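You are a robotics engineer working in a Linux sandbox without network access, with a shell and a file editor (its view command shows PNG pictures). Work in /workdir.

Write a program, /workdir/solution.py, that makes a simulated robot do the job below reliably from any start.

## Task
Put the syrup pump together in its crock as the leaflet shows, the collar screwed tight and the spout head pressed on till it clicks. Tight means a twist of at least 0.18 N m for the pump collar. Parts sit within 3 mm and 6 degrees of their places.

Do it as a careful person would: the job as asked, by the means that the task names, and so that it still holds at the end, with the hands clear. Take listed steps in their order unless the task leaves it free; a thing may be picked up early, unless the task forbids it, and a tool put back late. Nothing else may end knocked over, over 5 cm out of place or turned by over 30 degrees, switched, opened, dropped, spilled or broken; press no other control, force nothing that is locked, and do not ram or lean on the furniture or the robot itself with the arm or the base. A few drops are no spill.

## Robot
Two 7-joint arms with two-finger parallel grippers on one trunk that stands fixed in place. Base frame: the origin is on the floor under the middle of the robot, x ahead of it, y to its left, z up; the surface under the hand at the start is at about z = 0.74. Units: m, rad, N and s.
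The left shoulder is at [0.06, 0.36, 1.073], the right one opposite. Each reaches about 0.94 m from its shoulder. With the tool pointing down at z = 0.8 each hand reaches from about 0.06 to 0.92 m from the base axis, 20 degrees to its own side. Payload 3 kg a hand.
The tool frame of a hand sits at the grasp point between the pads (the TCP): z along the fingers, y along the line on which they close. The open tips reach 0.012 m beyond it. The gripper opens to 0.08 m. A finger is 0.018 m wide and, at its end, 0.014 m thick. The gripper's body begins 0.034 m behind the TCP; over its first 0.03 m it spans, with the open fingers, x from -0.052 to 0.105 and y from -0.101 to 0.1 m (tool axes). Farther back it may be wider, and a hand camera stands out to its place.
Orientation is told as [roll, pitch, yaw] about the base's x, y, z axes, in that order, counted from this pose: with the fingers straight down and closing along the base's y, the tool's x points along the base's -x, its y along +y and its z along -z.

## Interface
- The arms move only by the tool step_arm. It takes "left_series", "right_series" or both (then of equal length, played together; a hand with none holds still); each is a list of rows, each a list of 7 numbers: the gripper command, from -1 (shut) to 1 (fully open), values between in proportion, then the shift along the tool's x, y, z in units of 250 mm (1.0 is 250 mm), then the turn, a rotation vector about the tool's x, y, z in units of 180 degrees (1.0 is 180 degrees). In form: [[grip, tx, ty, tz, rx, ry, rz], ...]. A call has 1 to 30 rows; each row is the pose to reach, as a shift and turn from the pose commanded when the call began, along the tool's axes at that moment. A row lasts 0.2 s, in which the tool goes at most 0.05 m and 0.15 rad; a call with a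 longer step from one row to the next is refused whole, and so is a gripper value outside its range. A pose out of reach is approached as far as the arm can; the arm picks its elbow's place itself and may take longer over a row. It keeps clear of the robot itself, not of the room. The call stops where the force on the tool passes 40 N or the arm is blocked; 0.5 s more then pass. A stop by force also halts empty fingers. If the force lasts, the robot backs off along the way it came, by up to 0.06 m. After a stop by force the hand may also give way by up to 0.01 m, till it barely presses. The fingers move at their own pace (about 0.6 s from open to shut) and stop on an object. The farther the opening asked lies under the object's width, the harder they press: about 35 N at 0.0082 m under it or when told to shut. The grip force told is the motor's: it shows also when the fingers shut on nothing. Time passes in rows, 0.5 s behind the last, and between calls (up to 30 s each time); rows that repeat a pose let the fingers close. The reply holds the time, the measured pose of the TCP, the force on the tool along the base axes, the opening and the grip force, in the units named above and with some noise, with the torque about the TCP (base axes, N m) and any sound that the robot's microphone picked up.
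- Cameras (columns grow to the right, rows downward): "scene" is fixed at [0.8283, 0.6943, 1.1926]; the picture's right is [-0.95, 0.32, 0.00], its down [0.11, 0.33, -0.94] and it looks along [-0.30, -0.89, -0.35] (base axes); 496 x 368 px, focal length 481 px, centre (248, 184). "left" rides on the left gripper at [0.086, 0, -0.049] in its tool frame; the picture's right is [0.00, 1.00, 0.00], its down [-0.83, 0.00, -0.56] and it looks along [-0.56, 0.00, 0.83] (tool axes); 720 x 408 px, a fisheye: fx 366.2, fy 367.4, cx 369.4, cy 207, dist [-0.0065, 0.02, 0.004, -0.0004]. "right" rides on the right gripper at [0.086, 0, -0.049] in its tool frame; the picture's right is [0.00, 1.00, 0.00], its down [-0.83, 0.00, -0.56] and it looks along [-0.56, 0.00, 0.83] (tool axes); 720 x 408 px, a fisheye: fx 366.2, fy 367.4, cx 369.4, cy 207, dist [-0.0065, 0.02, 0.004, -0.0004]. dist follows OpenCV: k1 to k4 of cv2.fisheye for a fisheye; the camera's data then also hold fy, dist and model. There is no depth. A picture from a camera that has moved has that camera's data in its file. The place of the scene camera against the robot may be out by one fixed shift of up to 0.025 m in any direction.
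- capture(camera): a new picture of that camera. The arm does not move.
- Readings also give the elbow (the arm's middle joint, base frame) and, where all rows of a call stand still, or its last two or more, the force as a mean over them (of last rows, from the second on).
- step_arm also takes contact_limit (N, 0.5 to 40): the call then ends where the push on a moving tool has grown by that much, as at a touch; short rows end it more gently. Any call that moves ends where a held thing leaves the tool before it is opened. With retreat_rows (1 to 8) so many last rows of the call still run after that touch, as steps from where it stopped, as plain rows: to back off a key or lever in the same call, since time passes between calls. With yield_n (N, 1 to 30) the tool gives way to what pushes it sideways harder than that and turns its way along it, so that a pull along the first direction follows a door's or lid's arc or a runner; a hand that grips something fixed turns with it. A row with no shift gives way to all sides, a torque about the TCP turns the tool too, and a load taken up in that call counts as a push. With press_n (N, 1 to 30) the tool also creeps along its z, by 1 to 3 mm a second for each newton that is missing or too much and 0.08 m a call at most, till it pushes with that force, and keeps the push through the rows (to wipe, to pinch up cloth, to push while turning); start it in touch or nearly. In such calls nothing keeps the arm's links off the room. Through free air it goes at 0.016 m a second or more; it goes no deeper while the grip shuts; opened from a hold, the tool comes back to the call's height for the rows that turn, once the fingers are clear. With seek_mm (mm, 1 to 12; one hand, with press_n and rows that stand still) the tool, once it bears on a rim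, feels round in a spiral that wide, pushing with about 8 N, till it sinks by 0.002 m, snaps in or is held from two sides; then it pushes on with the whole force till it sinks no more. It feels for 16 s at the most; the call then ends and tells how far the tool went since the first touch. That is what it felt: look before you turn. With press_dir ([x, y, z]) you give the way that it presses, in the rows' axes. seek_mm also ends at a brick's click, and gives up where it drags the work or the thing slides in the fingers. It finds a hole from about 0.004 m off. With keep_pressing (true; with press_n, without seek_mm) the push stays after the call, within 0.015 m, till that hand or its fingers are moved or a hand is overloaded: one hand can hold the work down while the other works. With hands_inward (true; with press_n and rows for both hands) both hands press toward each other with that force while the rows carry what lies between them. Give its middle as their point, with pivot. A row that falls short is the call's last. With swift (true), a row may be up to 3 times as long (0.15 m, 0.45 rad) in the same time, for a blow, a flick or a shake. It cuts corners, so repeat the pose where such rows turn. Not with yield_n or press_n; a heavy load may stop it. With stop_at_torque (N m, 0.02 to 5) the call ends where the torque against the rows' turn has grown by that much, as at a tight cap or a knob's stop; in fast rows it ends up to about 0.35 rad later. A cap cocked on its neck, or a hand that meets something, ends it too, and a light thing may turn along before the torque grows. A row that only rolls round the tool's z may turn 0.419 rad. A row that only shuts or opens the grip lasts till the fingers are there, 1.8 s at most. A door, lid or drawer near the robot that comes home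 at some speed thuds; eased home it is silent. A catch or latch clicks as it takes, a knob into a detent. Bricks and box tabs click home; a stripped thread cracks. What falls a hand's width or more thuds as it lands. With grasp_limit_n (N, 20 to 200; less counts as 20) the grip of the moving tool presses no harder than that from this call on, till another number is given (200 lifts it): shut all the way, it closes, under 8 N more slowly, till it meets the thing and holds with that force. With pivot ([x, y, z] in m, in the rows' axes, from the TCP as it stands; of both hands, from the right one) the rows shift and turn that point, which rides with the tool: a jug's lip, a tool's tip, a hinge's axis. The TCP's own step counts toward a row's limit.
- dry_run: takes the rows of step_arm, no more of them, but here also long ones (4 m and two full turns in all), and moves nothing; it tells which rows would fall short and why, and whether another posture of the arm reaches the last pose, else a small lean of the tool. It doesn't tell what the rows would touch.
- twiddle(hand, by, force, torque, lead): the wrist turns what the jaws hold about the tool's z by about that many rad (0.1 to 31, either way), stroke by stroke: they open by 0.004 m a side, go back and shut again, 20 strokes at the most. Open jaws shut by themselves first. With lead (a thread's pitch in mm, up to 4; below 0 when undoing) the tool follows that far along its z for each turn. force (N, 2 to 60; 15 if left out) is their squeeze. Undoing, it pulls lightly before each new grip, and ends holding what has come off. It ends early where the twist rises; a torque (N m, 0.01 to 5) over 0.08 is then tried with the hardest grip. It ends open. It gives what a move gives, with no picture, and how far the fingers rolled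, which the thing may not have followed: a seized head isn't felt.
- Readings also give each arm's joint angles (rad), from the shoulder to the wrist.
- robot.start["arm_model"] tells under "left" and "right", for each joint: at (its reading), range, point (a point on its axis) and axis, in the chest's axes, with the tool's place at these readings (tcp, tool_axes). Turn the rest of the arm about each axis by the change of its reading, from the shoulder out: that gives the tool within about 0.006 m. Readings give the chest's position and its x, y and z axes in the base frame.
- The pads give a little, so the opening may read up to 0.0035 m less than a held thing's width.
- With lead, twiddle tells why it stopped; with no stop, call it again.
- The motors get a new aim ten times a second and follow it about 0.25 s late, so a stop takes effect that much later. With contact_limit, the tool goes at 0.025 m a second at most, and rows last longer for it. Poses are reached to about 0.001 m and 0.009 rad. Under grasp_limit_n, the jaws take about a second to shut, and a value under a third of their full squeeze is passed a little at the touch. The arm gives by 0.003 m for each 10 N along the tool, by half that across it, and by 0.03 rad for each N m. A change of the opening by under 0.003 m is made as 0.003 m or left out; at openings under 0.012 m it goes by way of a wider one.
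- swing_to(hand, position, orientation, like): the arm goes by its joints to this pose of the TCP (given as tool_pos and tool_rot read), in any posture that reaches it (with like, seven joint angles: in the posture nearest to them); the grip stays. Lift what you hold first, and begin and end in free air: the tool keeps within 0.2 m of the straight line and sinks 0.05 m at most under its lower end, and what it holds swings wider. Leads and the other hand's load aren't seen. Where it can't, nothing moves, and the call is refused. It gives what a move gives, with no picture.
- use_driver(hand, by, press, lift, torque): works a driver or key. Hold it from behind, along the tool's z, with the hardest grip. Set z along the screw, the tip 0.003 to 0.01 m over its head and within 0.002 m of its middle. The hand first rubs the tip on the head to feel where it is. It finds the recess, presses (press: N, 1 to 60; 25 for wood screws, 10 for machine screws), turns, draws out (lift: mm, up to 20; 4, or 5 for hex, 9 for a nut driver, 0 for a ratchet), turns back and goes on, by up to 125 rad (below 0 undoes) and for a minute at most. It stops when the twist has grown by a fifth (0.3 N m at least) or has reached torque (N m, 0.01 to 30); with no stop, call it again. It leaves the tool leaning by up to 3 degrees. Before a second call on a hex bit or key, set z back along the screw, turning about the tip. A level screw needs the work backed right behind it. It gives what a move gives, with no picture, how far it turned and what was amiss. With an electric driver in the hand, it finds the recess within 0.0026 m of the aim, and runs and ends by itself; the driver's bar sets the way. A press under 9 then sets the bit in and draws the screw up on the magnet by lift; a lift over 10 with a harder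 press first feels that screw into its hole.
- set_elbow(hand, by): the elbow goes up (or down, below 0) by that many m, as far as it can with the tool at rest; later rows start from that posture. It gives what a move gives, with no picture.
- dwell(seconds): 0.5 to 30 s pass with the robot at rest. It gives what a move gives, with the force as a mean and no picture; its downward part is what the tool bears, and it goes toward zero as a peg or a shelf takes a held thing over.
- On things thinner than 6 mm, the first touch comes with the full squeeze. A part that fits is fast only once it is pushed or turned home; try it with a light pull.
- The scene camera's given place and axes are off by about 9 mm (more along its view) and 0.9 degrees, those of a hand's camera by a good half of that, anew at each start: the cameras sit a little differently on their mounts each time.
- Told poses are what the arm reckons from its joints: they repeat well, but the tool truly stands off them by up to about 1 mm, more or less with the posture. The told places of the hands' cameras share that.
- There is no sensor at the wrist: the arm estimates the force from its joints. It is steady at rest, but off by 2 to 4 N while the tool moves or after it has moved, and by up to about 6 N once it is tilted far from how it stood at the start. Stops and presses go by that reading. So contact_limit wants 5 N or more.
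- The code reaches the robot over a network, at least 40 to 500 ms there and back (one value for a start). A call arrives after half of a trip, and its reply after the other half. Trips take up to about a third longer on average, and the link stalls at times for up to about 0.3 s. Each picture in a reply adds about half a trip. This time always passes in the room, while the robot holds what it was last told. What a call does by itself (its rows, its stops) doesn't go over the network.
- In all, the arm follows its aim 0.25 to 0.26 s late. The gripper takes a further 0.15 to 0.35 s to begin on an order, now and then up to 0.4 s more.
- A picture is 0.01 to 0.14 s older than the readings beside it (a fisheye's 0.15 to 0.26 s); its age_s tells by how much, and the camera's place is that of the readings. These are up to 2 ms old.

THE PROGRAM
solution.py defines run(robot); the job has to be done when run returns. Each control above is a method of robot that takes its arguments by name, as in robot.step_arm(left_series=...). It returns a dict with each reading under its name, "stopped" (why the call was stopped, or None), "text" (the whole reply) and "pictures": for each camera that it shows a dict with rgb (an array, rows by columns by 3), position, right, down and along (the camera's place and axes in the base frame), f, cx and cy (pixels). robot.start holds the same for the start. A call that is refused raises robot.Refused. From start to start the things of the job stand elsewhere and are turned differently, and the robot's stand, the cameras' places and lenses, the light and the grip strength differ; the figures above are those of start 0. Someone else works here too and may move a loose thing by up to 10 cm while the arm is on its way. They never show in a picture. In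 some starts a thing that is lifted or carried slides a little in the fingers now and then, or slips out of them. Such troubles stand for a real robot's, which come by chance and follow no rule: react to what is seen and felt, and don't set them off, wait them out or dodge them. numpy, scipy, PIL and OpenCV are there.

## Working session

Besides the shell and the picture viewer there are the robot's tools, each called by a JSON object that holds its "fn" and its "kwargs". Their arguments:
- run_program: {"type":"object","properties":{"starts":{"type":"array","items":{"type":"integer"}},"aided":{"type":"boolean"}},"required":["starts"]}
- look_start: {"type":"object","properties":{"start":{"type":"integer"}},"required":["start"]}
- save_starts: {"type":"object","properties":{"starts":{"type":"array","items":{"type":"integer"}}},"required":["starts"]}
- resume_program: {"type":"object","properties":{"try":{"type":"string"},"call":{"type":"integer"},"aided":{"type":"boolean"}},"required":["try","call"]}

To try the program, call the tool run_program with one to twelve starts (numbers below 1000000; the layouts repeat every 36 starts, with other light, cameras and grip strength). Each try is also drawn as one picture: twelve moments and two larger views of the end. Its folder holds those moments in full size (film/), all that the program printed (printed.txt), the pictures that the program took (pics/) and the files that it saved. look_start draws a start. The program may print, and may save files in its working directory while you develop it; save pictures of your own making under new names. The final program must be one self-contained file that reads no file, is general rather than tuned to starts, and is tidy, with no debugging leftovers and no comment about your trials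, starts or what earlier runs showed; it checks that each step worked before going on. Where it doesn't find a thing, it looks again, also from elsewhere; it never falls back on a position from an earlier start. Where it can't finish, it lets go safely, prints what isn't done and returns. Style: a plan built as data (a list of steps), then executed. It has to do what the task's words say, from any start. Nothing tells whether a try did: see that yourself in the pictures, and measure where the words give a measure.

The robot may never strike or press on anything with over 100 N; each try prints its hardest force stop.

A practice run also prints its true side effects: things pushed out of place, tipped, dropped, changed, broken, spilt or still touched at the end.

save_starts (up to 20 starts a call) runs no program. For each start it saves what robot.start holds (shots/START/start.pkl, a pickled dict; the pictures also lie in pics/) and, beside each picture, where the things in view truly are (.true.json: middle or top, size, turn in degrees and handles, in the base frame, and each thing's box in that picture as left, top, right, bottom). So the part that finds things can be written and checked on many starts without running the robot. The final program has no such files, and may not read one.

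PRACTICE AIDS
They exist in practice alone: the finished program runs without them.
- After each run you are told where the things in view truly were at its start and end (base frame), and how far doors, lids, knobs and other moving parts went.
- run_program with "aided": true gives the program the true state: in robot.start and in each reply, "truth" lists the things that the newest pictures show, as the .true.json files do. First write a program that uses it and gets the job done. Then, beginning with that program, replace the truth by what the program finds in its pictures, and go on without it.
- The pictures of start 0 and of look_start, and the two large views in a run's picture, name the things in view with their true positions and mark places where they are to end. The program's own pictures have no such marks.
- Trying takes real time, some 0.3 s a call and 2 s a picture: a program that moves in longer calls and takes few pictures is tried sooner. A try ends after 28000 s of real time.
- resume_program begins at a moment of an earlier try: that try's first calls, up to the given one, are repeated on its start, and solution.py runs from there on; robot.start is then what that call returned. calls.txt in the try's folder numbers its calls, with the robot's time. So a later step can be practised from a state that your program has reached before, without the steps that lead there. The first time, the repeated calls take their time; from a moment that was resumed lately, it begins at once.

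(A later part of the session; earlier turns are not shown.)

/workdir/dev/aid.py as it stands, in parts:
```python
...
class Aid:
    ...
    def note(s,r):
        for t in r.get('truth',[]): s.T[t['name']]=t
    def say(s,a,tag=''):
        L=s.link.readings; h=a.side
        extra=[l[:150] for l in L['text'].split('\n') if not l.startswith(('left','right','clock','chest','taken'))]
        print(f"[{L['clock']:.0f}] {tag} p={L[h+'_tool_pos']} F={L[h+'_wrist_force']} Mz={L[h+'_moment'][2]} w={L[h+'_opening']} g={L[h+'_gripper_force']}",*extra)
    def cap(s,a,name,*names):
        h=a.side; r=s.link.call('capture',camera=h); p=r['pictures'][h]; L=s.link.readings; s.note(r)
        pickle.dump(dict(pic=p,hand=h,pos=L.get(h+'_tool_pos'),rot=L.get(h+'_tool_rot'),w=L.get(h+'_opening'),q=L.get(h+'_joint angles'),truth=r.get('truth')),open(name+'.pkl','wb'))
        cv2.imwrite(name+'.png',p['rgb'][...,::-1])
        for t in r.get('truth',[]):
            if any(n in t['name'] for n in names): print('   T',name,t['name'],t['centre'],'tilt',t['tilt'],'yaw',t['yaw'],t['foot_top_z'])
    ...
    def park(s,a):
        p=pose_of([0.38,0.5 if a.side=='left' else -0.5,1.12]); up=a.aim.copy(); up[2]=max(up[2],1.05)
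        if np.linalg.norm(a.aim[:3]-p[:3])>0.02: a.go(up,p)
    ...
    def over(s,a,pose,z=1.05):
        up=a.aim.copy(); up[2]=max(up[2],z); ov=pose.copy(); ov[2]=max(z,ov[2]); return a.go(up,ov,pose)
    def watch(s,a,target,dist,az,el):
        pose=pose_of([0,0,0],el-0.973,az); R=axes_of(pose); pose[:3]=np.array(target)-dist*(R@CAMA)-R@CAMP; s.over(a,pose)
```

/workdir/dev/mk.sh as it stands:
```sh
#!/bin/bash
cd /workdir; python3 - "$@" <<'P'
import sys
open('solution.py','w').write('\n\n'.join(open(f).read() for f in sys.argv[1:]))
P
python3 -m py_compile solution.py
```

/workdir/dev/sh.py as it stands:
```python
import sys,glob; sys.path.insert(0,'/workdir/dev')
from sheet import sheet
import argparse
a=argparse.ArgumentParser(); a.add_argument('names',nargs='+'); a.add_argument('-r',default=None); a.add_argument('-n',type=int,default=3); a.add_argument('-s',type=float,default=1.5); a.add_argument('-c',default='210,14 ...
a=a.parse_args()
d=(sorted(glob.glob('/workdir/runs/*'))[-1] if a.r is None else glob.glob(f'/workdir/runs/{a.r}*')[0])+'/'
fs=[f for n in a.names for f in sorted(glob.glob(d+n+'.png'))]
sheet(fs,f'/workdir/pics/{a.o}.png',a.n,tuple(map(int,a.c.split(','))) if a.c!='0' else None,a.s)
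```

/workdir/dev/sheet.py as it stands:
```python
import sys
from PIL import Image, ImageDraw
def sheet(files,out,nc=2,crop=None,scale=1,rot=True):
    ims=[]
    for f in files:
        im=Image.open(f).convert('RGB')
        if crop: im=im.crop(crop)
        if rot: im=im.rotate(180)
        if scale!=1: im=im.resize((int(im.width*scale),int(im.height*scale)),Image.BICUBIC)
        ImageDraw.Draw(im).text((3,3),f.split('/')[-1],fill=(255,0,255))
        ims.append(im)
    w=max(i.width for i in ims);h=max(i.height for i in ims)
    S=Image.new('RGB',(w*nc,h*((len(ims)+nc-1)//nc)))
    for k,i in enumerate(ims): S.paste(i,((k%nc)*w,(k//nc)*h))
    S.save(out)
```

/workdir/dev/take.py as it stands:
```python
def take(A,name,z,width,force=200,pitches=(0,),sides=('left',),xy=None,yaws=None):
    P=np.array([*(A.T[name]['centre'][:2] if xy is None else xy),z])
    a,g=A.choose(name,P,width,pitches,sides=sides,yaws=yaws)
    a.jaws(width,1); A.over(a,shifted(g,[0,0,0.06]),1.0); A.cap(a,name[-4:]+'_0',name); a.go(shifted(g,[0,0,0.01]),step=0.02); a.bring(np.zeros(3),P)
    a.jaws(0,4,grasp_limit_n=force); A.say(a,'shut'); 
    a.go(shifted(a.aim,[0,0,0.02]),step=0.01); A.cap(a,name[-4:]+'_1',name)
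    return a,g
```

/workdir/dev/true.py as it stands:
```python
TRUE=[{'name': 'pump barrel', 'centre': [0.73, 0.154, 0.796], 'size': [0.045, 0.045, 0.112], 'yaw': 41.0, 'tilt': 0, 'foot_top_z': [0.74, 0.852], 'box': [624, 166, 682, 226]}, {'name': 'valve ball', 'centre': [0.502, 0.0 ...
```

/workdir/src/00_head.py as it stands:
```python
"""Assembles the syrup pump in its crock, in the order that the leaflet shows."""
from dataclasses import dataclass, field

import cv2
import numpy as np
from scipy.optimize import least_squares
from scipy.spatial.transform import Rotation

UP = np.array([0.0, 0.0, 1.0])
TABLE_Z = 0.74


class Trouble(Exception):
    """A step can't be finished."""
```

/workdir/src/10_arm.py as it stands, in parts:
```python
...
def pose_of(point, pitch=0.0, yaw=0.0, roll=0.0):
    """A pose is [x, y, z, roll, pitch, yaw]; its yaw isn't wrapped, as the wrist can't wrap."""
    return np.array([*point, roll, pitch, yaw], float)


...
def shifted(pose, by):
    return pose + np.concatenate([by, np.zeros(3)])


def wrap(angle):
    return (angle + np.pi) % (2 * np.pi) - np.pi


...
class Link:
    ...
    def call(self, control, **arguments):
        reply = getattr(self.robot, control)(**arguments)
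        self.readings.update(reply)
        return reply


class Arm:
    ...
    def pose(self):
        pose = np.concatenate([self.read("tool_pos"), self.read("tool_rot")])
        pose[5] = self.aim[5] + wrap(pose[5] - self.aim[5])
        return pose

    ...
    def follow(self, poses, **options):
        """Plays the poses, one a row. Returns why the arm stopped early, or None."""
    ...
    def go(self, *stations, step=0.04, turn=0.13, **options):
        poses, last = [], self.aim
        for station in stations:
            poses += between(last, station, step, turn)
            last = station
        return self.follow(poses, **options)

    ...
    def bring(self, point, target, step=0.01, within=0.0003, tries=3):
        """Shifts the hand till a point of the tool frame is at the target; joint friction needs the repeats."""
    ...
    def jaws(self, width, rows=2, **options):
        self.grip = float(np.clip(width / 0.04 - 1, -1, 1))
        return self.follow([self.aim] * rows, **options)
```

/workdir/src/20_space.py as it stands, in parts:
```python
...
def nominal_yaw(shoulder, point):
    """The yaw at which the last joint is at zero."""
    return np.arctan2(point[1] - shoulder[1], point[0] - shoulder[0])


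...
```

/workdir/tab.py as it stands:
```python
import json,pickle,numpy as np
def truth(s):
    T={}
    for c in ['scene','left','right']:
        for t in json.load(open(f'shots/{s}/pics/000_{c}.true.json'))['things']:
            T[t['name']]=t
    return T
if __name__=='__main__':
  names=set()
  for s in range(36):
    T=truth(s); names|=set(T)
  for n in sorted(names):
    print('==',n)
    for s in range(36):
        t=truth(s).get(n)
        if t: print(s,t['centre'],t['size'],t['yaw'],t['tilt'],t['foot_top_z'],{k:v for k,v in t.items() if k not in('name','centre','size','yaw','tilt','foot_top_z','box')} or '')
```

{"fn": "resume_program", "kwargs": {"try": "runs/016_start27", "call": 157, "aided": true}}

```text
start 27: the program ran to its end; ended at 386 s after 36 calls; force stops 0; side effects: none; picture: runs/019_start27/film.png
truly, at the start (base frame, m): neck seal middle [0.676, 0.215, 0.759], turned -109.0 degrees; pump barrel middle [0.73, 0.154, 0.796], turned 41.0 degrees; valve ball middle [0.502, 0.066, 0.748], turned -25.0 degrees; pump spring middle [0.845, 0.256, 0.765], turned -25.0 degrees; pump plunger middle [0.783, 0.223, 0.779], turned -146.0 degrees; portion ring middle [0.311, -0.032, 0.747], turned -67.0 degrees; pump collar middle [0.54, -0.265, 0.752], turned 128.0 degrees; spout head middle [0.425, -0.142, 0.755], turned -65.0 degrees; valve rest middle [0.687, 0.245, 0.75], turned -109.0 degrees; syrup pump leaflet middle [0.816, -0.254, 0.873], turned -139.0 degrees; syrup crock middle [0.636, 0.0, 0.809], turned -135.0 degrees; drying block middle [0.795, 0.131, 0.765], turned -135.0 degrees
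truly, at the end (base frame, m): pump plunger middle [0.643, 0.019, 0.89], turned 166.0 degrees; portion ring middle [0.311, -0.032, 0.747], turned -67.0 degrees; pump collar middle [0.644, 0.019, 0.879], turned 93.0 degrees; spout head middle [0.425, -0.142, 0.755], turned -65.0 degrees; syrup crock middle [0.644, 0.019, 0.809], turned -179.0 degrees; drying block middle [0.795, 0.131, 0.765], turned -135.0 degrees; valve rest middle [0.687, 0.246, 0.75], turned -108.0 degrees; syrup pump leaflet middle [0.816, -0.254, 0.873], turned -139.0 degrees
 stopped in row 6 (right hand): the torque grew by the amount asked; the commanded pose is now the measured one []
back yaw 0.463 F [-0.9, 0.3, 0.0] M [-0.03, 0.26, -0.15] None []
fwd 0.3 yaw 0.365 F [-0.8, 0.0, 1.7] M [0.17, 0.1, -0.21] None []
grip yaw 0.360 F [-0.3, -2.9, 1.8] M [-0.21, 0.01, -0.06] None []
lift yaw 0.358 F [-1.1, -0.7, -13.6] M [0.38, 0.15, -0.36] None []
   T l syrup crock [0.635, 0.002, 0.81] tilt 0 yaw -146.0 [0.741, 0.88]
down yaw 0.360 F [0.6, 0.8, 1.1] M [0.04, 0.03, -0.24] None []
press yaw 0.361 F [-10.4, -4.7, 24.0] M [-0.05, 0.22, -0.04] None []
turn 0.3 yaw 0.353 F [-5.6, -1.7, 0.1] M [0.21, 0.35, -0.13] stopped in row 3 (right hand): the torque grew by the amount asked; the commanded pose is now the measured one []
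   T h0 pump collar [0.636, 0.003, 0.879] tilt 0 yaw 131.0 [0.867, 0.891]
   T h0 syrup crock [0.636, 0.003, 0.809] tilt 0 yaw -145.0 [0.74, 0.878]
turn 0.45 yaw 0.131 F [-2.6, -1.0, 1.0] M [-0.17, 0.26, -0.06] stopped in row 16 (right hand): the torque grew by the amount asked; the commanded pose is now the measured one []
   T h1 pump collar [0.64, 0.007, 0.879] tilt 0 yaw 118.0 [0.867, 0.891]
   T h1 syrup crock [0.64, 0.007, 0.809] tilt 0 yaw -157.0 [0.74, 0.878]
turn 0.6 yaw -0.002 F [-3.8, -1.5, 1.2] M [0.5, -0.03, -0.23] stopped in row 12 (right hand): the torque grew by the amount asked; the commanded pose is now the measured one []
   T h2 pump collar [0.642, 0.011, 0.879] tilt 0 yaw 111.0 [0.867, 0.891]
   T h2 syrup crock [0.642, 0.011, 0.809] tilt 0 yaw -163.0 [0.74, 0.878]
turn 0.8 yaw -0.194 F [-1.5, -0.1, 1.5] M [0.31, 0.24, -0.04] stopped in row 16 (right hand): the torque grew by the amount asked; the commanded pose is now the measured one []
   T h3 pump collar [0.644, 0.014, 0.879] tilt 0 yaw 101.0 [0.867, 0.891]
   T h3 syrup crock [0.644, 0.014, 0.809] tilt 0 yaw -172.0 [0.74, 0.878]
turn 1.0 yaw -0.442 F [1.3, 0.7, 0.6] M [-0.14, 0.44, -0.1] stopped in row 19 (right hand): the torque grew by the amount asked; the commanded pose is now the measured one []
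   T h4 pump collar [0.644, 0.016, 0.879] tilt 0 yaw 97.0 [0.867, 0.891]
   T h4 syrup crock [0.644, 0.016, 0.809] tilt 0 yaw -175.0 [0.74, 0.878]
turn 1.3 yaw -0.719 F [-3.4, -9.5, 22.7] M [0.21, 0.06, 0.61] None []
   T h5 pump collar [0.644, 0.018, 0.879] tilt 0 yaw 93.0 [0.867, 0.891]
   T h5 syrup crock [0.644, 0.018, 0.809] tilt 0 yaw -178.0 [0.74, 0.878]
[386] open p=[0.6524, 0.0107, 0.8977] F=[-0.8, 0.0, 0.7] Mz=-0.19 w=0.0703 g=0.1
```

```bash
cd /workdir && cut -c1-250 runs/019*/printed.txt | head -30
```

```text
back yaw 0.464 F [-1.3, -0.1, -0.6] M [0.15, 0.22, -0.07] None []
fwd 0.05 yaw 0.445 F [-0.3, -0.5, -1.0] M [0.04, 0.26, -0.21] stopped in row 3 (right hand): the torque grew by the amount asked; the commanded pose is now the measured one []
back yaw 0.462 F [-0.5, 0.3, 1.0] M [-0.04, 0.14, -0.08] None []
fwd 0.1 yaw 0.362 F [-1.3, -0.5, -0.3] M [0.06, 0.2, -0.17] None []
back yaw 0.461 F [-0.8, -0.1, 0.1] M [0.18, 0.17, -0.27] None []
fwd 0.2 yaw 0.405 F [-0.6, -0.5, -0.2] M [0.05, 0.24, -0.03] stopped in row 6 (right hand): the torque grew by the amount asked; the commanded pose is now the measured one []
back yaw 0.463 F [-0.9, 0.3, 0.0] M [-0.03, 0.26, -0.15] None []
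fwd 0.3 yaw 0.365 F [-0.8, 0.0, 1.7] M [0.17, 0.1, -0.21] None []
grip yaw 0.360 F [-0.3, -2.9, 1.8] M [-0.21, 0.01, -0.06] None []
lift yaw 0.358 F [-1.1, -0.7, -13.6] M [0.38, 0.15, -0.36] None []
   T l syrup crock [0.635, 0.002, 0.81] tilt 0 yaw -146.0 [0.741, 0.88]
down yaw 0.360 F [0.6, 0.8, 1.1] M [0.04, 0.03, -0.24] None []
press yaw 0.361 F [-10.4, -4.7, 24.0] M [-0.05, 0.22, -0.04] None []
turn 0.3 yaw 0.353 F [-5.6, -1.7, 0.1] M [0.21, 0.35, -0.13] stopped in row 3 (right hand): the torque grew by the amount asked; the commanded pose is now the measured one []
   T h0 pump collar [0.636, 0.003, 0.879] tilt 0 yaw 131.0 [0.867, 0.891]
   T h0 syrup crock [0.636, 0.003, 0.809] tilt 0 yaw -145.0 [0.74, 0.878]
turn 0.45 yaw 0.131 F [-2.6, -1.0, 1.0] M [-0.17, 0.26, -0.06] stopped in row 16 (right hand): the torque grew by the amount asked; the commanded pose is now the measured one []
   T h1 pump collar [0.64, 0.007, 0.879] tilt 0 yaw 118.0 [0.867, 0.891]
   T h1 syrup crock [0.64, 0.007, 0.809] tilt 0 yaw -157.0 [0.74, 0.878]
turn 0.6 yaw -0.002 F [-3.8, -1.5, 1.2] M [0.5, -0.03, -0.23] stopped in row 12 (right hand): the torque grew by the amount asked; the commanded pose is now the measured one []
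   T h2 pump collar [0.642, 0.011, 0.879] tilt 0 yaw 111.0 [0.867, 0.891]
   T h2 syrup crock [0.642, 0.011, 0.809] tilt 0 yaw -163.0 [0.74, 0.878]
turn 0.8 yaw -0.194 F [-1.5, -0.1, 1.5] M [0.31, 0.24, -0.04] stopped in row 16 (right hand): the torque grew by the amount asked; the commanded pose is now the measured one []
   T h3 pump collar [0.644, 0.014, 0.879] tilt 0 yaw 101.0 [0.867, 0.891]
   T h3 syrup crock [0.644, 0.014, 0.809] tilt 0 yaw -172.0 [0.74, 0.878]
turn 1.0 yaw -0.442 F [1.3, 0.7, 0.6] M [-0.14, 0.44, -0.1] stopped in row 19 (right hand): the torque grew by the amount asked; the commanded pose is now the measured one []
   T h4 pump collar [0.644, 0.016, 0.879] tilt 0 yaw 97.0 [0.867, 0.891]
   T h4 syrup crock [0.644, 0.016, 0.809] tilt 0 yaw -175.0 [0.74, 0.878]
turn 1.3 yaw -0.719 F [-3.4, -9.5, 22.7] M [0.21, 0.06, 0.61] None []
   T h5 pump collar [0.644, 0.018, 0.879] tilt 0 yaw 93.0 [0.867, 0.891]
```

```bash
cd /workdir && ls runs/005_start4/*.png | xargs -n1 basename | tr '\n' ' '; cat > dev/e6.py <<'E'
def run(robot):
    A=Aid(robot)
    A.T.update({t['name']:t for t in TRUE if t['name'] in('spout head','portion ring','syrup crock')})
    w=A.arms['left']; a=A.arms['right']
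    a.aim=a.pose(); a.grip=0.7
    a.go(shifted(a.aim,[0,0,0.12]))
    C=np.array([0.635,0.0015,0.929])
    a,g=take(A,'portion ring',0.7545,0.05,sides=('right',))
    yaw=nominal_yaw(a.shoulder,C)
    A.over(a,pose_of(C+[0,0,0.04],0,yaw),1.02); a.bring(np.array([0,0,0.0145]),C+[0,0,0.008]); A.cap(a,'r2','ring','plunger'); A.cap(w,'w0')
    a.go(shifted(a.aim,[0,0,-0.055]),step=0.003,contact_limit=6); A.say(a,'in'); A.cap(a,'r3','ring','plunger'); A.cap(w,'w1')
    a.go(shifted(a.aim,[0,0,0.001])); a.jaws(0.05); a.go(shifted(a.aim,[0,0,0.08])); A.cap(a,'r4','ring'); A.cap(w,'w2')
    t=A.T['spout head']; d=np.radians(t['yaw']-90); H=np.array(t['centre'])-0.028*np.array([np.cos(d),np.sin(d),0])
    print(H,d)
    for k,(az,el) in enumerate([(d+np.pi/2+2*np.pi*0,0.5),(d+np.pi,0.9),(d+np.pi/2,1.3)]):
        A.watch(a,H,0.2,wrap(az),el); A.cap(a,f's{k}')
E
dev/mk.sh src/00_head.py src/10_arm.py src/20_space.py dev/aid.py dev/true.py dev/take.py dev/e6.py
```

```text
barrel_side.png barrel_top.png collar_top.png crock_mid.png crock_side.png crock_top.png film.png plunger_side.png plunger_top.png ring_side.png ring_top.png seal_top.png spout_side.png spout_top.png spring_side.png 
```

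{"fn": "resume_program", "kwargs": {"try": "runs/016_start27", "call": 157, "aided": true}}

```text
start 27: the program ran to its end; ended at 371 s after 35 calls; force stops 0; side effects: none; picture: runs/020_start27/film.png
truly, at the start (base frame, m): neck seal middle [0.676, 0.215, 0.759], turned -109.0 degrees; pump barrel middle [0.73, 0.154, 0.796], turned 41.0 degrees; valve ball middle [0.502, 0.066, 0.748], turned -25.0 degrees; pump spring middle [0.845, 0.256, 0.765], turned -25.0 degrees; pump plunger middle [0.783, 0.223, 0.779], turned -146.0 degrees; portion ring middle [0.311, -0.032, 0.747], turned -67.0 degrees; pump collar middle [0.54, -0.265, 0.752], turned 128.0 degrees; spout head middle [0.425, -0.142, 0.755], turned -65.0 degrees; valve rest middle [0.687, 0.245, 0.75], turned -109.0 degrees; syrup pump leaflet middle [0.816, -0.254, 0.873], turned -139.0 degrees; syrup crock middle [0.636, 0.0, 0.809], turned -135.0 degrees; drying block middle [0.795, 0.131, 0.765], turned -135.0 degrees
truly, at the end (base frame, m): pump plunger middle [0.634, 0.002, 0.89], turned -158.0 degrees; portion ring middle [0.635, 0.002, 0.899], turned -87.0 degrees; pump collar middle [0.635, 0.001, 0.879], turned 131.0 degrees; spout head middle [0.425, -0.142, 0.755], turned -65.0 degrees; syrup crock middle [0.635, 0.001, 0.809], turned -146.0 degrees; valve rest middle [0.687, 0.246, 0.75], turned -108.0 degrees; drying block middle [0.795, 0.131, 0.765], turned -135.0 degrees; syrup pump leaflet middle [0.816, -0.254, 0.873], turned -139.0 degrees
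choose portion ring right [ 0.311  -0.032   0.7545  0.      0.      0.9176] clear 0.033
   T ring_0 portion ring [0.311, -0.032, 0.747] tilt 0 yaw -67.0 [0.74, 0.755]
[334] shut p=[0.3103, -0.0321, 0.7538] F=[-0.3, 0.6, -0.2] Mz=-0.13 w=0.0254 g=28.5
   T ring_1 portion ring [0.311, -0.032, 0.768] tilt 0 yaw -67.0 [0.76, 0.775]
   T r2 pump plunger [0.634, 0.002, 0.89] tilt 0 yaw -158.0 [0.85, 0.929]
   T r2 portion ring [0.635, 0.002, 0.945] tilt 0 yaw -87.0 [0.938, 0.953]
[347] in p=[0.6352, 0.0017, 0.9054] F=[-0.6, -0.4, 0.4] Mz=-0.16 w=0.0253 g=28.1 stopped in row 19 (right hand): the force on the tool changed by as much as was asked; the commanded pose now lies on the row's line, as far along as 
   T r3 pump plunger [0.634, 0.002, 0.89] tilt 0 yaw -158.0 [0.85, 0.929]
   T r3 portion ring [0.635, 0.002, 0.899] tilt 0 yaw -87.0 [0.891, 0.906]
   T r4 portion ring [0.635, 0.002, 0.899] tilt 0 yaw -87.0 [0.891, 0.906]
[ 0.4504 -0.1302  0.755 ] -2.705260340591211
```

```bash
cd /workdir && python dev/sh.py ring_1 r2 r3 w0 w1 w2 s0 s1 s2 -n 3 -s 1.4 -c 210,100,530,380
```

```text
(no output)
```

View /workdir/pics/a.png

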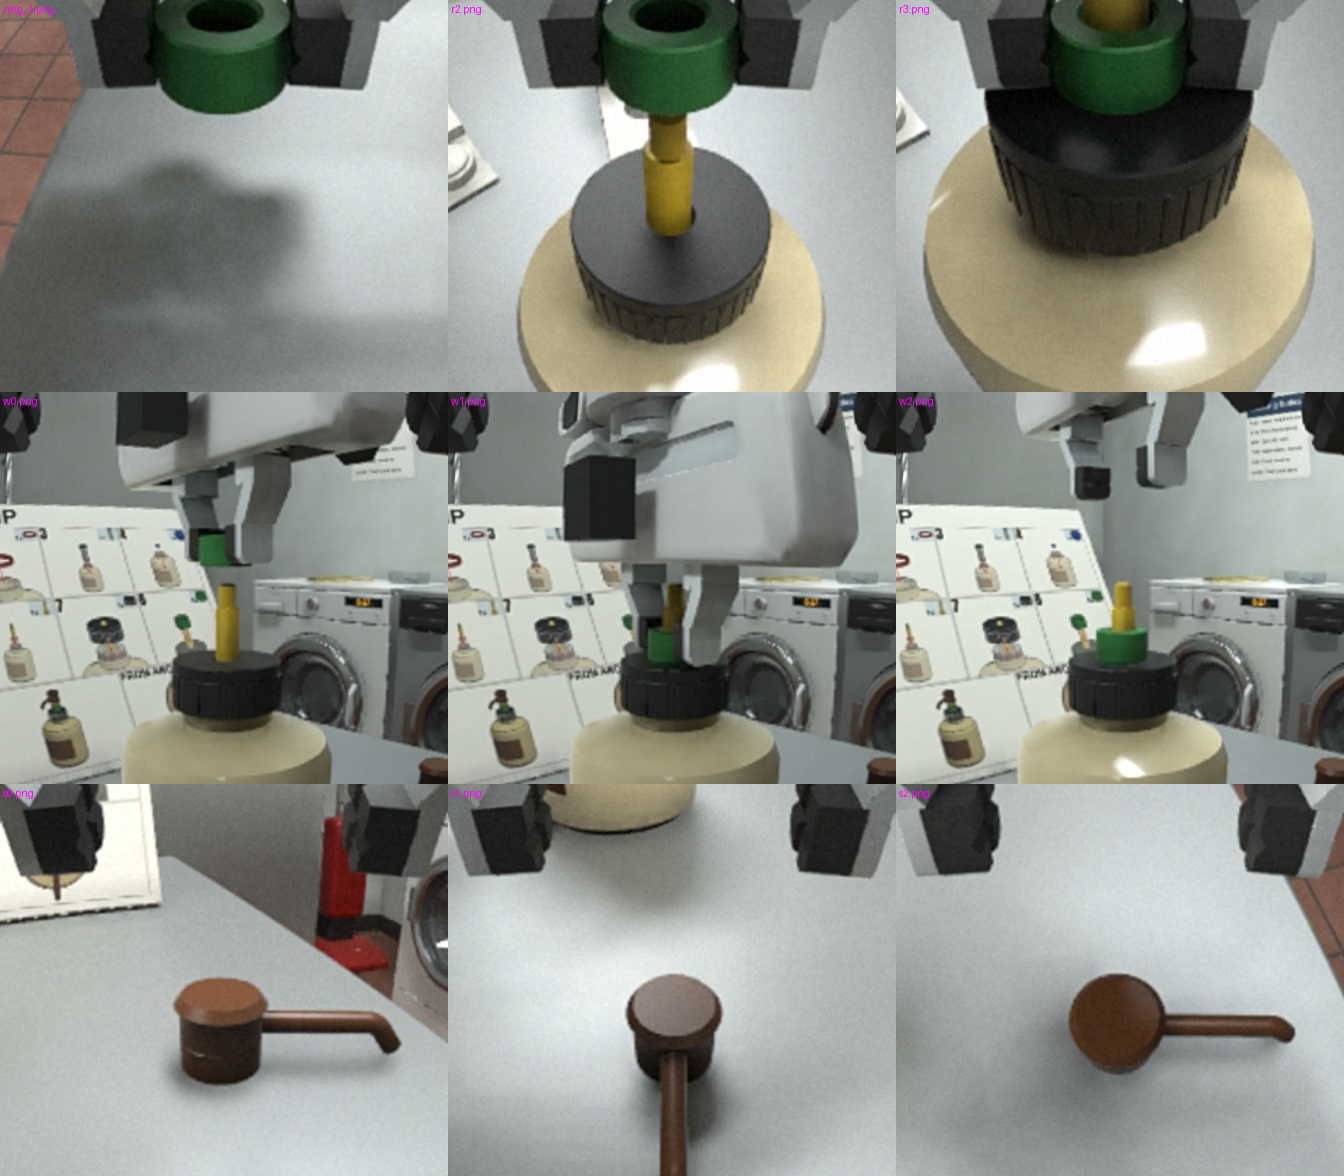

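```bash
cd /workdir && cat > dev/e7.py <<'E'
def run(robot):
    A=Aid(robot)
    A.T.update({t['name']:t for t in TRUE if t['name'] in('spout head','syrup crock')})
    w=A.arms['left']; a=A.arms['right']
    a.aim=a.pose(); a.grip=0.7
    C=np.array([0.6345,0.0018,0.929])
    t=A.T['spout head']; d=np.radians(t['yaw']-90); H=np.array(t['centre'])-0.028*np.array([np.cos(d),np.sin(d),0])
    a,g=take(A,'spout head',0.7625,0.06,sides=('right',),xy=H[:2],yaws=[d+np.pi])
    yaw=np.radians(-146-90+180)
    A.over(a,pose_of(C+[0,0,0.05],0,yaw),1.02); a.bring(np.array([0,0,0.0225]),C+[0,0,0.008]); A.cap(a,'r2','spout','plunger'); A.cap(w,'w0')
    a.go(shifted(a.aim,[0,0,-0.04]),step=0.002,contact_limit=6); A.say(a,'in'); A.cap(a,'r3','spout','plunger'); A.cap(w,'w1')
    for k,f in enumerate((10,15,20,25,30)):
        a.follow([a.aim]*10,press_n=f); A.say(a,f'press {f}'); A.cap(w,f'w2{k}','spout','plunger')
        if 'click' in A.link.readings['text']: print(A.link.readings['text'][-300:], [k for k in A.link.readings if not k.startswith(('left','right'))]); break
    a.go(shifted(a.aim,[0,0,0.001])); a.jaws(0.06); a.go(shifted(a.aim,[0,0,0.08])); A.cap(a,'r4','spout','plunger','crock'); A.cap(w,'w3')
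E
dev/mk.sh src/00_head.py src/10_arm.py src/20_space.py dev/aid.py dev/true.py dev/take.py dev/e7.py; tail -1 runs/020*/calls.txt
```

```text
192 371.0 s capture
```

{"fn": "resume_program", "kwargs": {"try": "runs/020_start27", "call": 192, "aided": true}}

```text
start 27: the program ran to its end; ended at 415 s after 36 calls; force stops 0; side effects: none; picture: runs/021_start27/film.png
truly, at the start (base frame, m): neck seal middle [0.676, 0.215, 0.759], turned -109.0 degrees; pump barrel middle [0.73, 0.154, 0.796], turned 41.0 degrees; valve ball middle [0.502, 0.066, 0.748], turned -25.0 degrees; pump spring middle [0.845, 0.256, 0.765], turned -25.0 degrees; pump plunger middle [0.783, 0.223, 0.779], turned -146.0 degrees; portion ring middle [0.311, -0.032, 0.747], turned -67.0 degrees; pump collar middle [0.54, -0.265, 0.752], turned 128.0 degrees; spout head middle [0.425, -0.142, 0.755], turned -65.0 degrees; valve rest middle [0.687, 0.245, 0.75], turned -109.0 degrees; syrup pump leaflet middle [0.816, -0.254, 0.873], turned -139.0 degrees; syrup crock middle [0.636, 0.0, 0.809], turned -135.0 degrees; drying block middle [0.795, 0.131, 0.765], turned -135.0 degrees
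truly, at the end (base frame, m): pump plunger middle [0.635, 0.001, 0.89], turned -158.0 degrees; portion ring middle [0.635, 0.002, 0.899], turned -87.0 degrees; pump collar middle [0.635, 0.001, 0.879], turned 132.0 degrees; spout head middle [0.62, 0.025, 0.932], turned -147.0 degrees; syrup crock middle [0.635, 0.001, 0.809], turned -146.0 degrees; valve rest middle [0.687, 0.246, 0.75], turned -108.0 degrees; drying block middle [0.795, 0.131, 0.765], turned -135.0 degrees; syrup pump leaflet middle [0.816, -0.254, 0.873], turned -139.0 degrees
choose spout head right [ 0.4504 -0.1302  0.7625  0.      0.      0.4363] clear 0.0565
   T head_0 spout head [0.425, -0.142, 0.755] tilt 0 yaw -65.0 [0.74, 0.771]
[385] shut p=[0.4506, -0.1307, 0.7633] F=[-0.7, -1.6, -0.1] Mz=-0.27 w=0.0342 g=28.4
   T head_1 spout head [0.425, -0.142, 0.775] tilt 1 yaw -65.0 [0.759, 0.791]
   T r2 pump plunger [0.634, 0.002, 0.89] tilt 0 yaw -158.0 [0.85, 0.929]
   T r2 spout head [0.619, 0.025, 0.952] tilt 1 yaw -147.0 [0.936, 0.968]
[396] in p=[0.635, 0.0029, 0.9487] F=[-1.2, 0.3, -0.9] Mz=-0.28 w=0.0342 g=27.2 stopped in row 9 (right hand): the force on the tool changed by as much as was asked; the commanded pose now lies on the row's line, as far along as t
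   T r3 pump plunger [0.635, 0.002, 0.89] tilt 1 yaw -158.0 [0.85, 0.93]
   T r3 spout head [0.62, 0.026, 0.941] tilt 1 yaw -147.0 [0.925, 0.957]
[399] press 10 p=[0.6351, 0.0027, 0.9461] F=[-1.3, 0.0, 8.6] Mz=-0.2 w=0.0343 g=28.9
   T w20 pump plunger [0.635, 0.002, 0.89] tilt 0 yaw -158.0 [0.85, 0.93]
   T w20 spout head [0.62, 0.026, 0.938] tilt 1 yaw -147.0 [0.922, 0.954]
[402] press 15 p=[0.6356, 0.0032, 0.9451] F=[-2.0, -0.9, 16.2] Mz=-0.16 w=0.0343 g=27.5
   T w21 pump plunger [0.635, 0.002, 0.89] tilt 1 yaw -158.0 [0.85, 0.93]
   T w21 spout head [0.62, 0.026, 0.937] tilt 1 yaw -147.0 [0.921, 0.953]
[405] press 20 p=[0.636, 0.003, 0.9445] F=[-3.6, -2.3, 20.1] Mz=-0.13 w=0.0343 g=27.5
   T w22 pump plunger [0.635, 0.002, 0.89] tilt 1 yaw -158.0 [0.85, 0.93]
   T w22 spout head [0.621, 0.026, 0.937] tilt 1 yaw -147.0 [0.921, 0.953]
[408] press 25 p=[0.6358, 0.003, 0.9401] F=[-5.3, -4.0, 25.7] Mz=-0.06 w=0.0343 g=27.4 heard: snap
   T w23 pump plunger [0.635, 0.002, 0.89] tilt 1 yaw -158.0 [0.85, 0.93]
   T w23 spout head [0.621, 0.026, 0.932] tilt 1 yaw -147.0 [0.916, 0.948]
[411] press 30 p=[0.6359, 0.003, 0.94] F=[-6.4, -5.1, 29.5] Mz=-0.05 w=0.0343 g=27.8
   T w24 pump plunger [0.636, 0.002, 0.89] tilt 1 yaw -158.0 [0.85, 0.93]
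   T w24 spout head [0.621, 0.026, 0.932] tilt 1 yaw -147.0 [0.916, 0.948]
   T r4 pump plunger [0.635, 0.001, 0.89] tilt 0 yaw -158.0 [0.85, 0.929]
   T r4 spout head [0.62, 0.025, 0.932] tilt 0 yaw -147.0 [0.917, 0.948]
   T r4 syrup crock [0.635, 0.001, 0.809] tilt 0 yaw -146.0 [0.74, 0.878]
```

```bash
cd /workdir && cut -c1-250 runs/021*/printed.txt | head -12; python dev/sh.py head_1 r2 r3 w0 w1 w3 r4 -n 4 -s 1.1 -c 210,60,530,408
```

```text
choose spout head right [ 0.4504 -0.1302  0.7625  0.      0.      0.4363] clear 0.0565
   T head_0 spout head [0.425, -0.142, 0.755] tilt 0 yaw -65.0 [0.74, 0.771]
[385] shut p=[0.4506, -0.1307, 0.7633] F=[-0.7, -1.6, -0.1] Mz=-0.27 w=0.0342 g=28.4
   T head_1 spout head [0.425, -0.142, 0.775] tilt 1 yaw -65.0 [0.759, 0.791]
   T r2 pump plunger [0.634, 0.002, 0.89] tilt 0 yaw -158.0 [0.85, 0.929]
   T r2 spout head [0.619, 0.025, 0.952] tilt 1 yaw -147.0 [0.936, 0.968]
[396] in p=[0.635, 0.0029, 0.9487] F=[-1.2, 0.3, -0.9] Mz=-0.28 w=0.0342 g=27.2 stopped in row 9 (right hand): the force on the tool changed by as much as was asked; the commanded pose now lies on the row's line, as far along as t
   T r3 pump plunger [0.635, 0.002, 0.89] tilt 1 yaw -158.0 [0.85, 0.93]
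   T r3 spout head [0.62, 0.026, 0.941] tilt 1 yaw -147.0 [0.925, 0.957]
[399] press 10 p=[0.6351, 0.0027, 0.9461] F=[-1.3, 0.0, 8.6] Mz=-0.2 w=0.0343 g=28.9
   T w20 pump plunger [0.635, 0.002, 0.89] tilt 0 yaw -158.0 [0.85, 0.93]
   T w20 spout head [0.62, 0.026, 0.938] tilt 1 yaw -147.0 [0.922, 0.954]
```

View /workdir/pics/a.png

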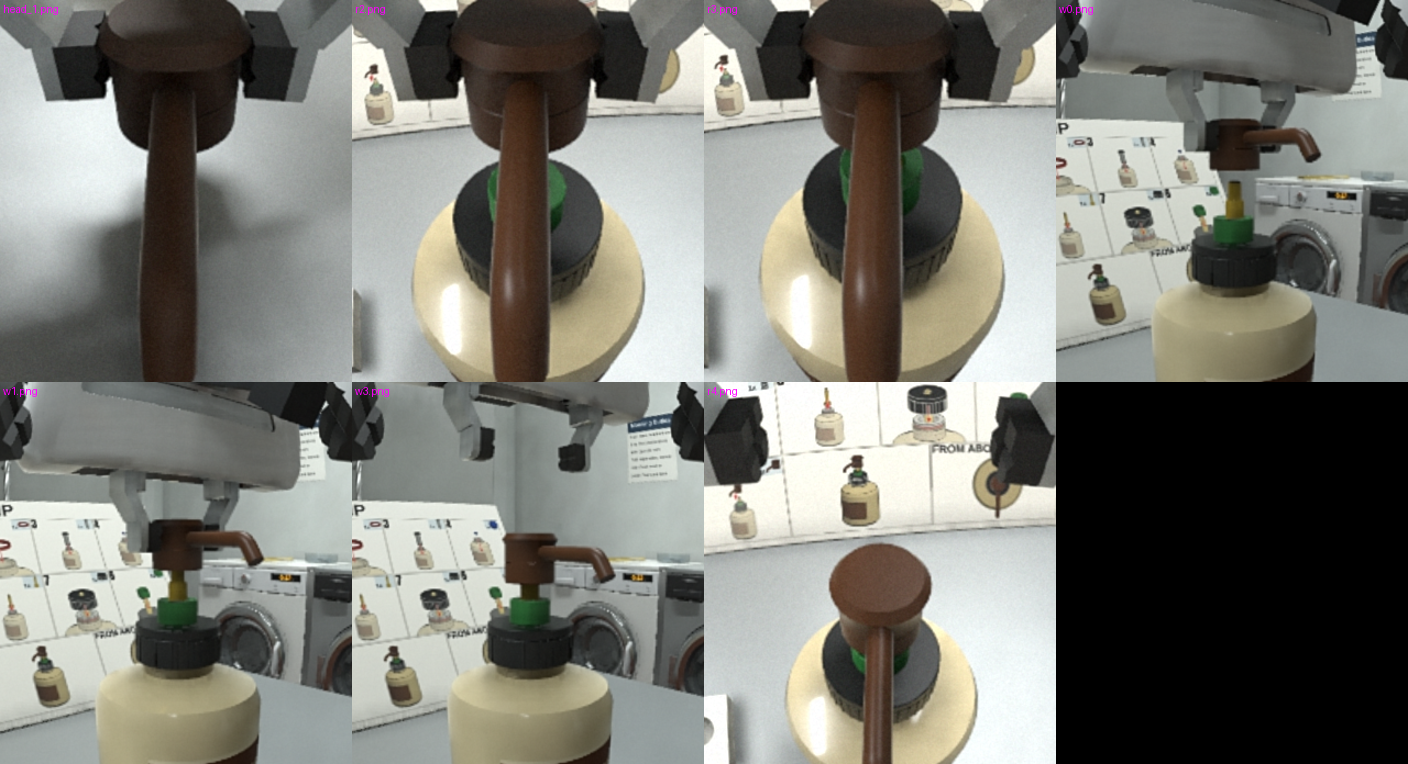

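```bash
cd /workdir && cat > dev/lay.py <<'E'
import sys; sys.path.insert(0,'/workdir')
from tab import truth
import numpy as np, cv2
from PIL import Image
col={'neck seal':(220,0,0),'pump barrel':(120,120,120),'valve ball':(0,0,255),'pump spring':(0,200,200),'pump plunger':(220,180,0),'portion ring':(0,160,0),'pump collar':(0,0,0),'syrup crock':(200,170,120),'spout head':(120,60,20)}
S=np.full((6*200,6*260,3),255,'u1')
for s in range(36):
    T=truth(s); im=np.full((200,260,3),255,'u1'); k=210
    px=lambda p:(np.array([(0.68-p[1])*k,(1.12-p[0])*k])*16).astype(int)
    for n,t in T.items():
        c=np.array(t['centre'][:2]); a=np.radians(t['yaw']); u=np.array([np.cos(a),np.sin(a)]); v=np.array([-u[1],u[0]]); sx,sy=np.array(t['size'][:2])/2
        if n in col and n!='spout head': cv2.circle(im,tuple(map(int,px(c))),int(sx*k*16),col[n],-1,cv2.LINE_AA,4)
        else: cv2.polylines(im,[np.array([px(c+i*sx*u+j*sy*v) for i,j in((1,1),(1,-1),(-1,-1),(-1,1))])],True,col.get(n,(255,0,255)),1,cv2.LINE_AA,4)
    cv2.putText(im,str(s),(3,12),0,0.45,(0,0,0)); im[0]=0; im[:,0]=0
    S[s//6*200:s//6*200+200,s%6*260:s%6*260+260]=im
    miss=[n for n in col if n not in T]
    out=[]
    for o in('drying block','valve rest','syrup pump leaflet'):
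        if o not in T: out.append(o+' ?'); continue
        t=T[o]; a=np.radians(t['yaw']); R=np.array([[np.cos(a),np.sin(a)],[-np.sin(a),np.cos(a)]])
        d=sorted((float(np.linalg.norm(np.maximum(np.abs(R@(np.array(T[n]['centre'][:2])-t['centre'][:2]))-np.array(t['size'][:2])/2,0))),n.split()[-1]) for n in col if n in T and not(o=='valve rest' and n=='neck seal'))
        out.append(o.split()[-1]+':'+','.join(f'{n} {x*1000:.0f}' for x,n in d if x<0.09))
    print(s,*out,miss or '',sep=' | ')
Image.fromarray(S).save('pics/a.png')
E
python dev/lay.py
```

```text
0 | drying block ? | rest:ball 71,spring 86 | syrup pump leaflet ? | 
1 | block: | rest:plunger 55,spring 62 | leaflet:ring 75 | 
2 | block:barrel 28,ball 61 | rest:barrel 50 | leaflet: | 
3 | drying block ? | rest:spring 55,barrel 83 | leaflet: | 
4 | block:seal 51 | rest:plunger 57,collar 84 | leaflet: | 
5 | block:barrel 67 | rest:plunger 45 | leaflet:spring 42 | 
6 | block:barrel 46,plunger 77 | rest:ball 13,plunger 65,collar 83 | leaflet: | 
7 | block:plunger 51,seal 66 | rest:ball 44,spring 78 | leaflet:plunger 52,barrel 85,collar 89 | 
8 | drying block ? | rest:ball 45 | leaflet:spring 68 | 
9 | block:plunger 30,ball 40 | rest:barrel 71,spring 86,plunger 87 | leaflet: | 
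10 | block:ball 33 | rest: | leaflet: | 
11 | block:spring 86,seal 88 | rest:plunger 55,ring 79 | leaflet: | 
12 | drying block ? | rest:barrel 60 | leaflet:head 62 | 
13 | drying block ? | rest:ball 26,ring 51 | leaflet: | 
14 | block:seal 68,barrel 90 | rest: | leaflet:plunger 78 | 
15 | block:spring 73,barrel 82 | rest:ring 82 | leaflet:barrel 76,plunger 84 | 
16 | block:plunger 38,spring 53 | rest:spring 62,plunger 67,barrel 79 | leaflet: | 
17 | block:spring 34,plunger 45 | rest:spring 62,barrel 80,plunger 85 | syrup pump leaflet ? | 
18 | drying block ? | rest:barrel 53,spring 75 | leaflet:plunger 48,collar 74 | 
19 | drying block ? | rest:spring 51,barrel 58 | leaflet: | 
20 | block:ball 53,barrel 73 | rest:spring 46,plunger 73 | leaflet: | 
21 | block: | rest: | leaflet:ring 90 | 
22 | block:ball 58,seal 82 | rest:barrel 78 | leaflet:ball 74 | 
23 | drying block ? | rest: | leaflet:spring 57,plunger 60,collar 89 | 
24 | block:barrel 17,ball 37 | rest: | leaflet:spring 57,ball 87 | 
25 | block:barrel 73 | rest: | syrup pump leaflet ? | 
26 | block:plunger 86,seal 87 | rest:spring 40,ball 46 | leaflet:plunger 44 | 
27 | block:barrel 32,plunger 44,spring 45 | rest:barrel 47,plunger 73 | leaflet:collar 76 | 
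28 | drying block ? | rest:spring 64 | syrup pump leaflet ? | 
29 | block:spring 75,seal 89 | rest:barrel 67 | leaflet: | 
30 | drying block ? | rest:ring 58 | leaflet: | 
31 | drying block ? | rest:spring 58,barrel 65 | leaflet: | 
32 | block:plunger 14,spring 63,ball 85 | rest:ball 40,head 65 | leaflet:spring 73 | 
33 | block:barrel 64,seal 83 | rest: | leaflet:barrel 80,ring 84,spring 84 | 
34 | drying block ? | rest: | leaflet:collar 61 | 
35 | block:seal 46,plunger 66,spring 87 | rest:plunger 54 | syrup pump leaflet ? | 
```

View /workdir/pics/a.png

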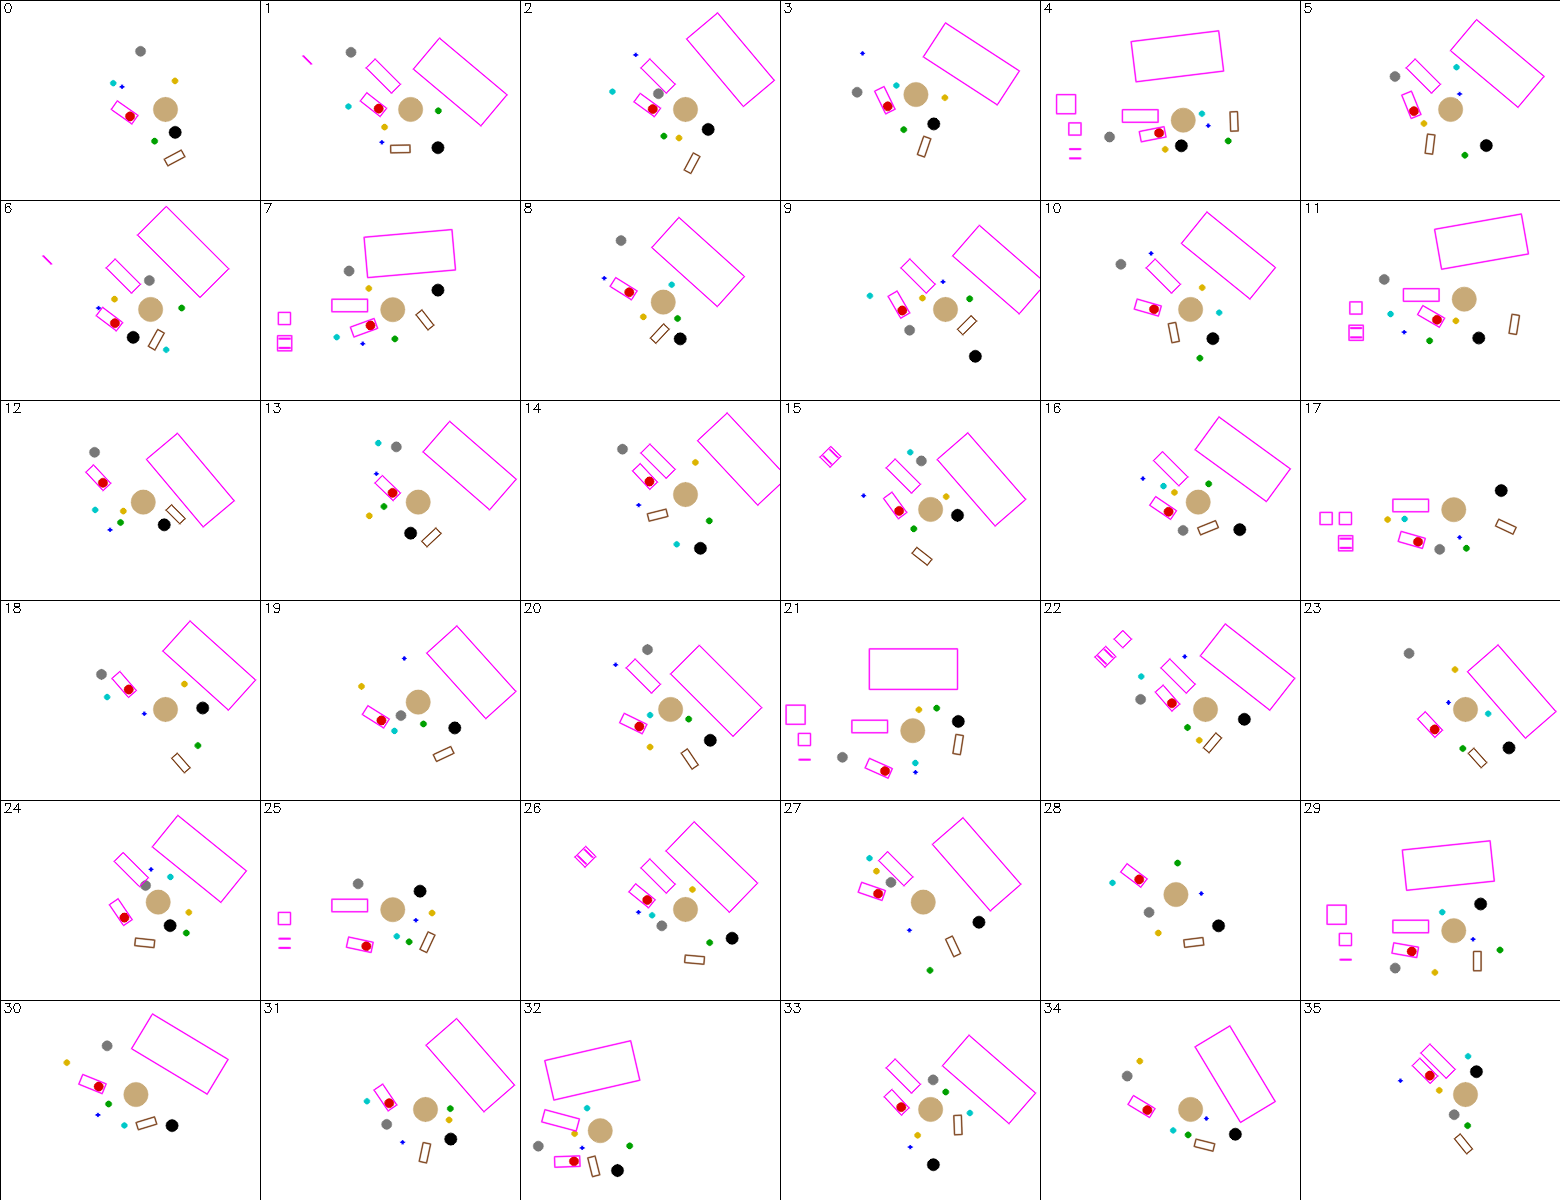

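```bash
cd /workdir && cat > dev/c1.py <<'E'
def run(robot):
    A=Aid(robot); out=[]
    def shot(a,tag):
        h=a.side; r=A.link.call('capture',camera=h); p=r['pictures'][h]; L=A.link.readings; A.note(r)
        out.append(dict(tag=tag,pic=p,hand=h,pose=a.pose(),w=L.get(h+'_opening'),q=L.get(h+'_joint angles')))
    l,r=A.arms['left'],A.arms['right']
    print('start',l.aim,r.aim)
    rows=[(0.36,0.40),(0.56,0.5),(0.71,0.1)]
    A.park(r)
    for a,ys in((l,(0.07,0.28,0.5)),(r,(-0.35,-0.14))):
        for k,y in enumerate(ys):
            for x,p in rows[::1 if k%2==0 else -1]:
                g=pose_of([x,y,1.08],p); st=a.go(g,step=0.048,turn=0.14)
                if st or np.abs(a.pose()-g).max()>0.012: print('off',a.side,g,a.pose(),st)
                shot(a,'survey')
        A.park(a)
    C=np.array(A.T['syrup crock']['centre'])+[0.003,-0.002,0]
    for a in(l,r):
        y0=nominal_yaw(a.shoulder,C)+(-0.5 if a.side=='left' else 0.5)
        for k,z in enumerate((1.05,0.93)):
            for d in (-1.9,0,1.9)[::1 if k%2==0 else -1]:
                g=pose_of([C[0],C[1],z],0,y0+d); st=a.go(g,step=0.048,turn=0.14)
                if st or np.abs(a.pose()-g).max()>0.012: print('off',a.side,g,a.pose(),st)
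                shot(a,'calib')
        A.park(a)
    pickle.dump(dict(views=out,T=A.T),open('data.pkl','wb'))
E
dev/mk.sh src/00_head.py src/10_arm.py src/20_space.py dev/aid.py dev/c1.py
```

```text
(no output)
```

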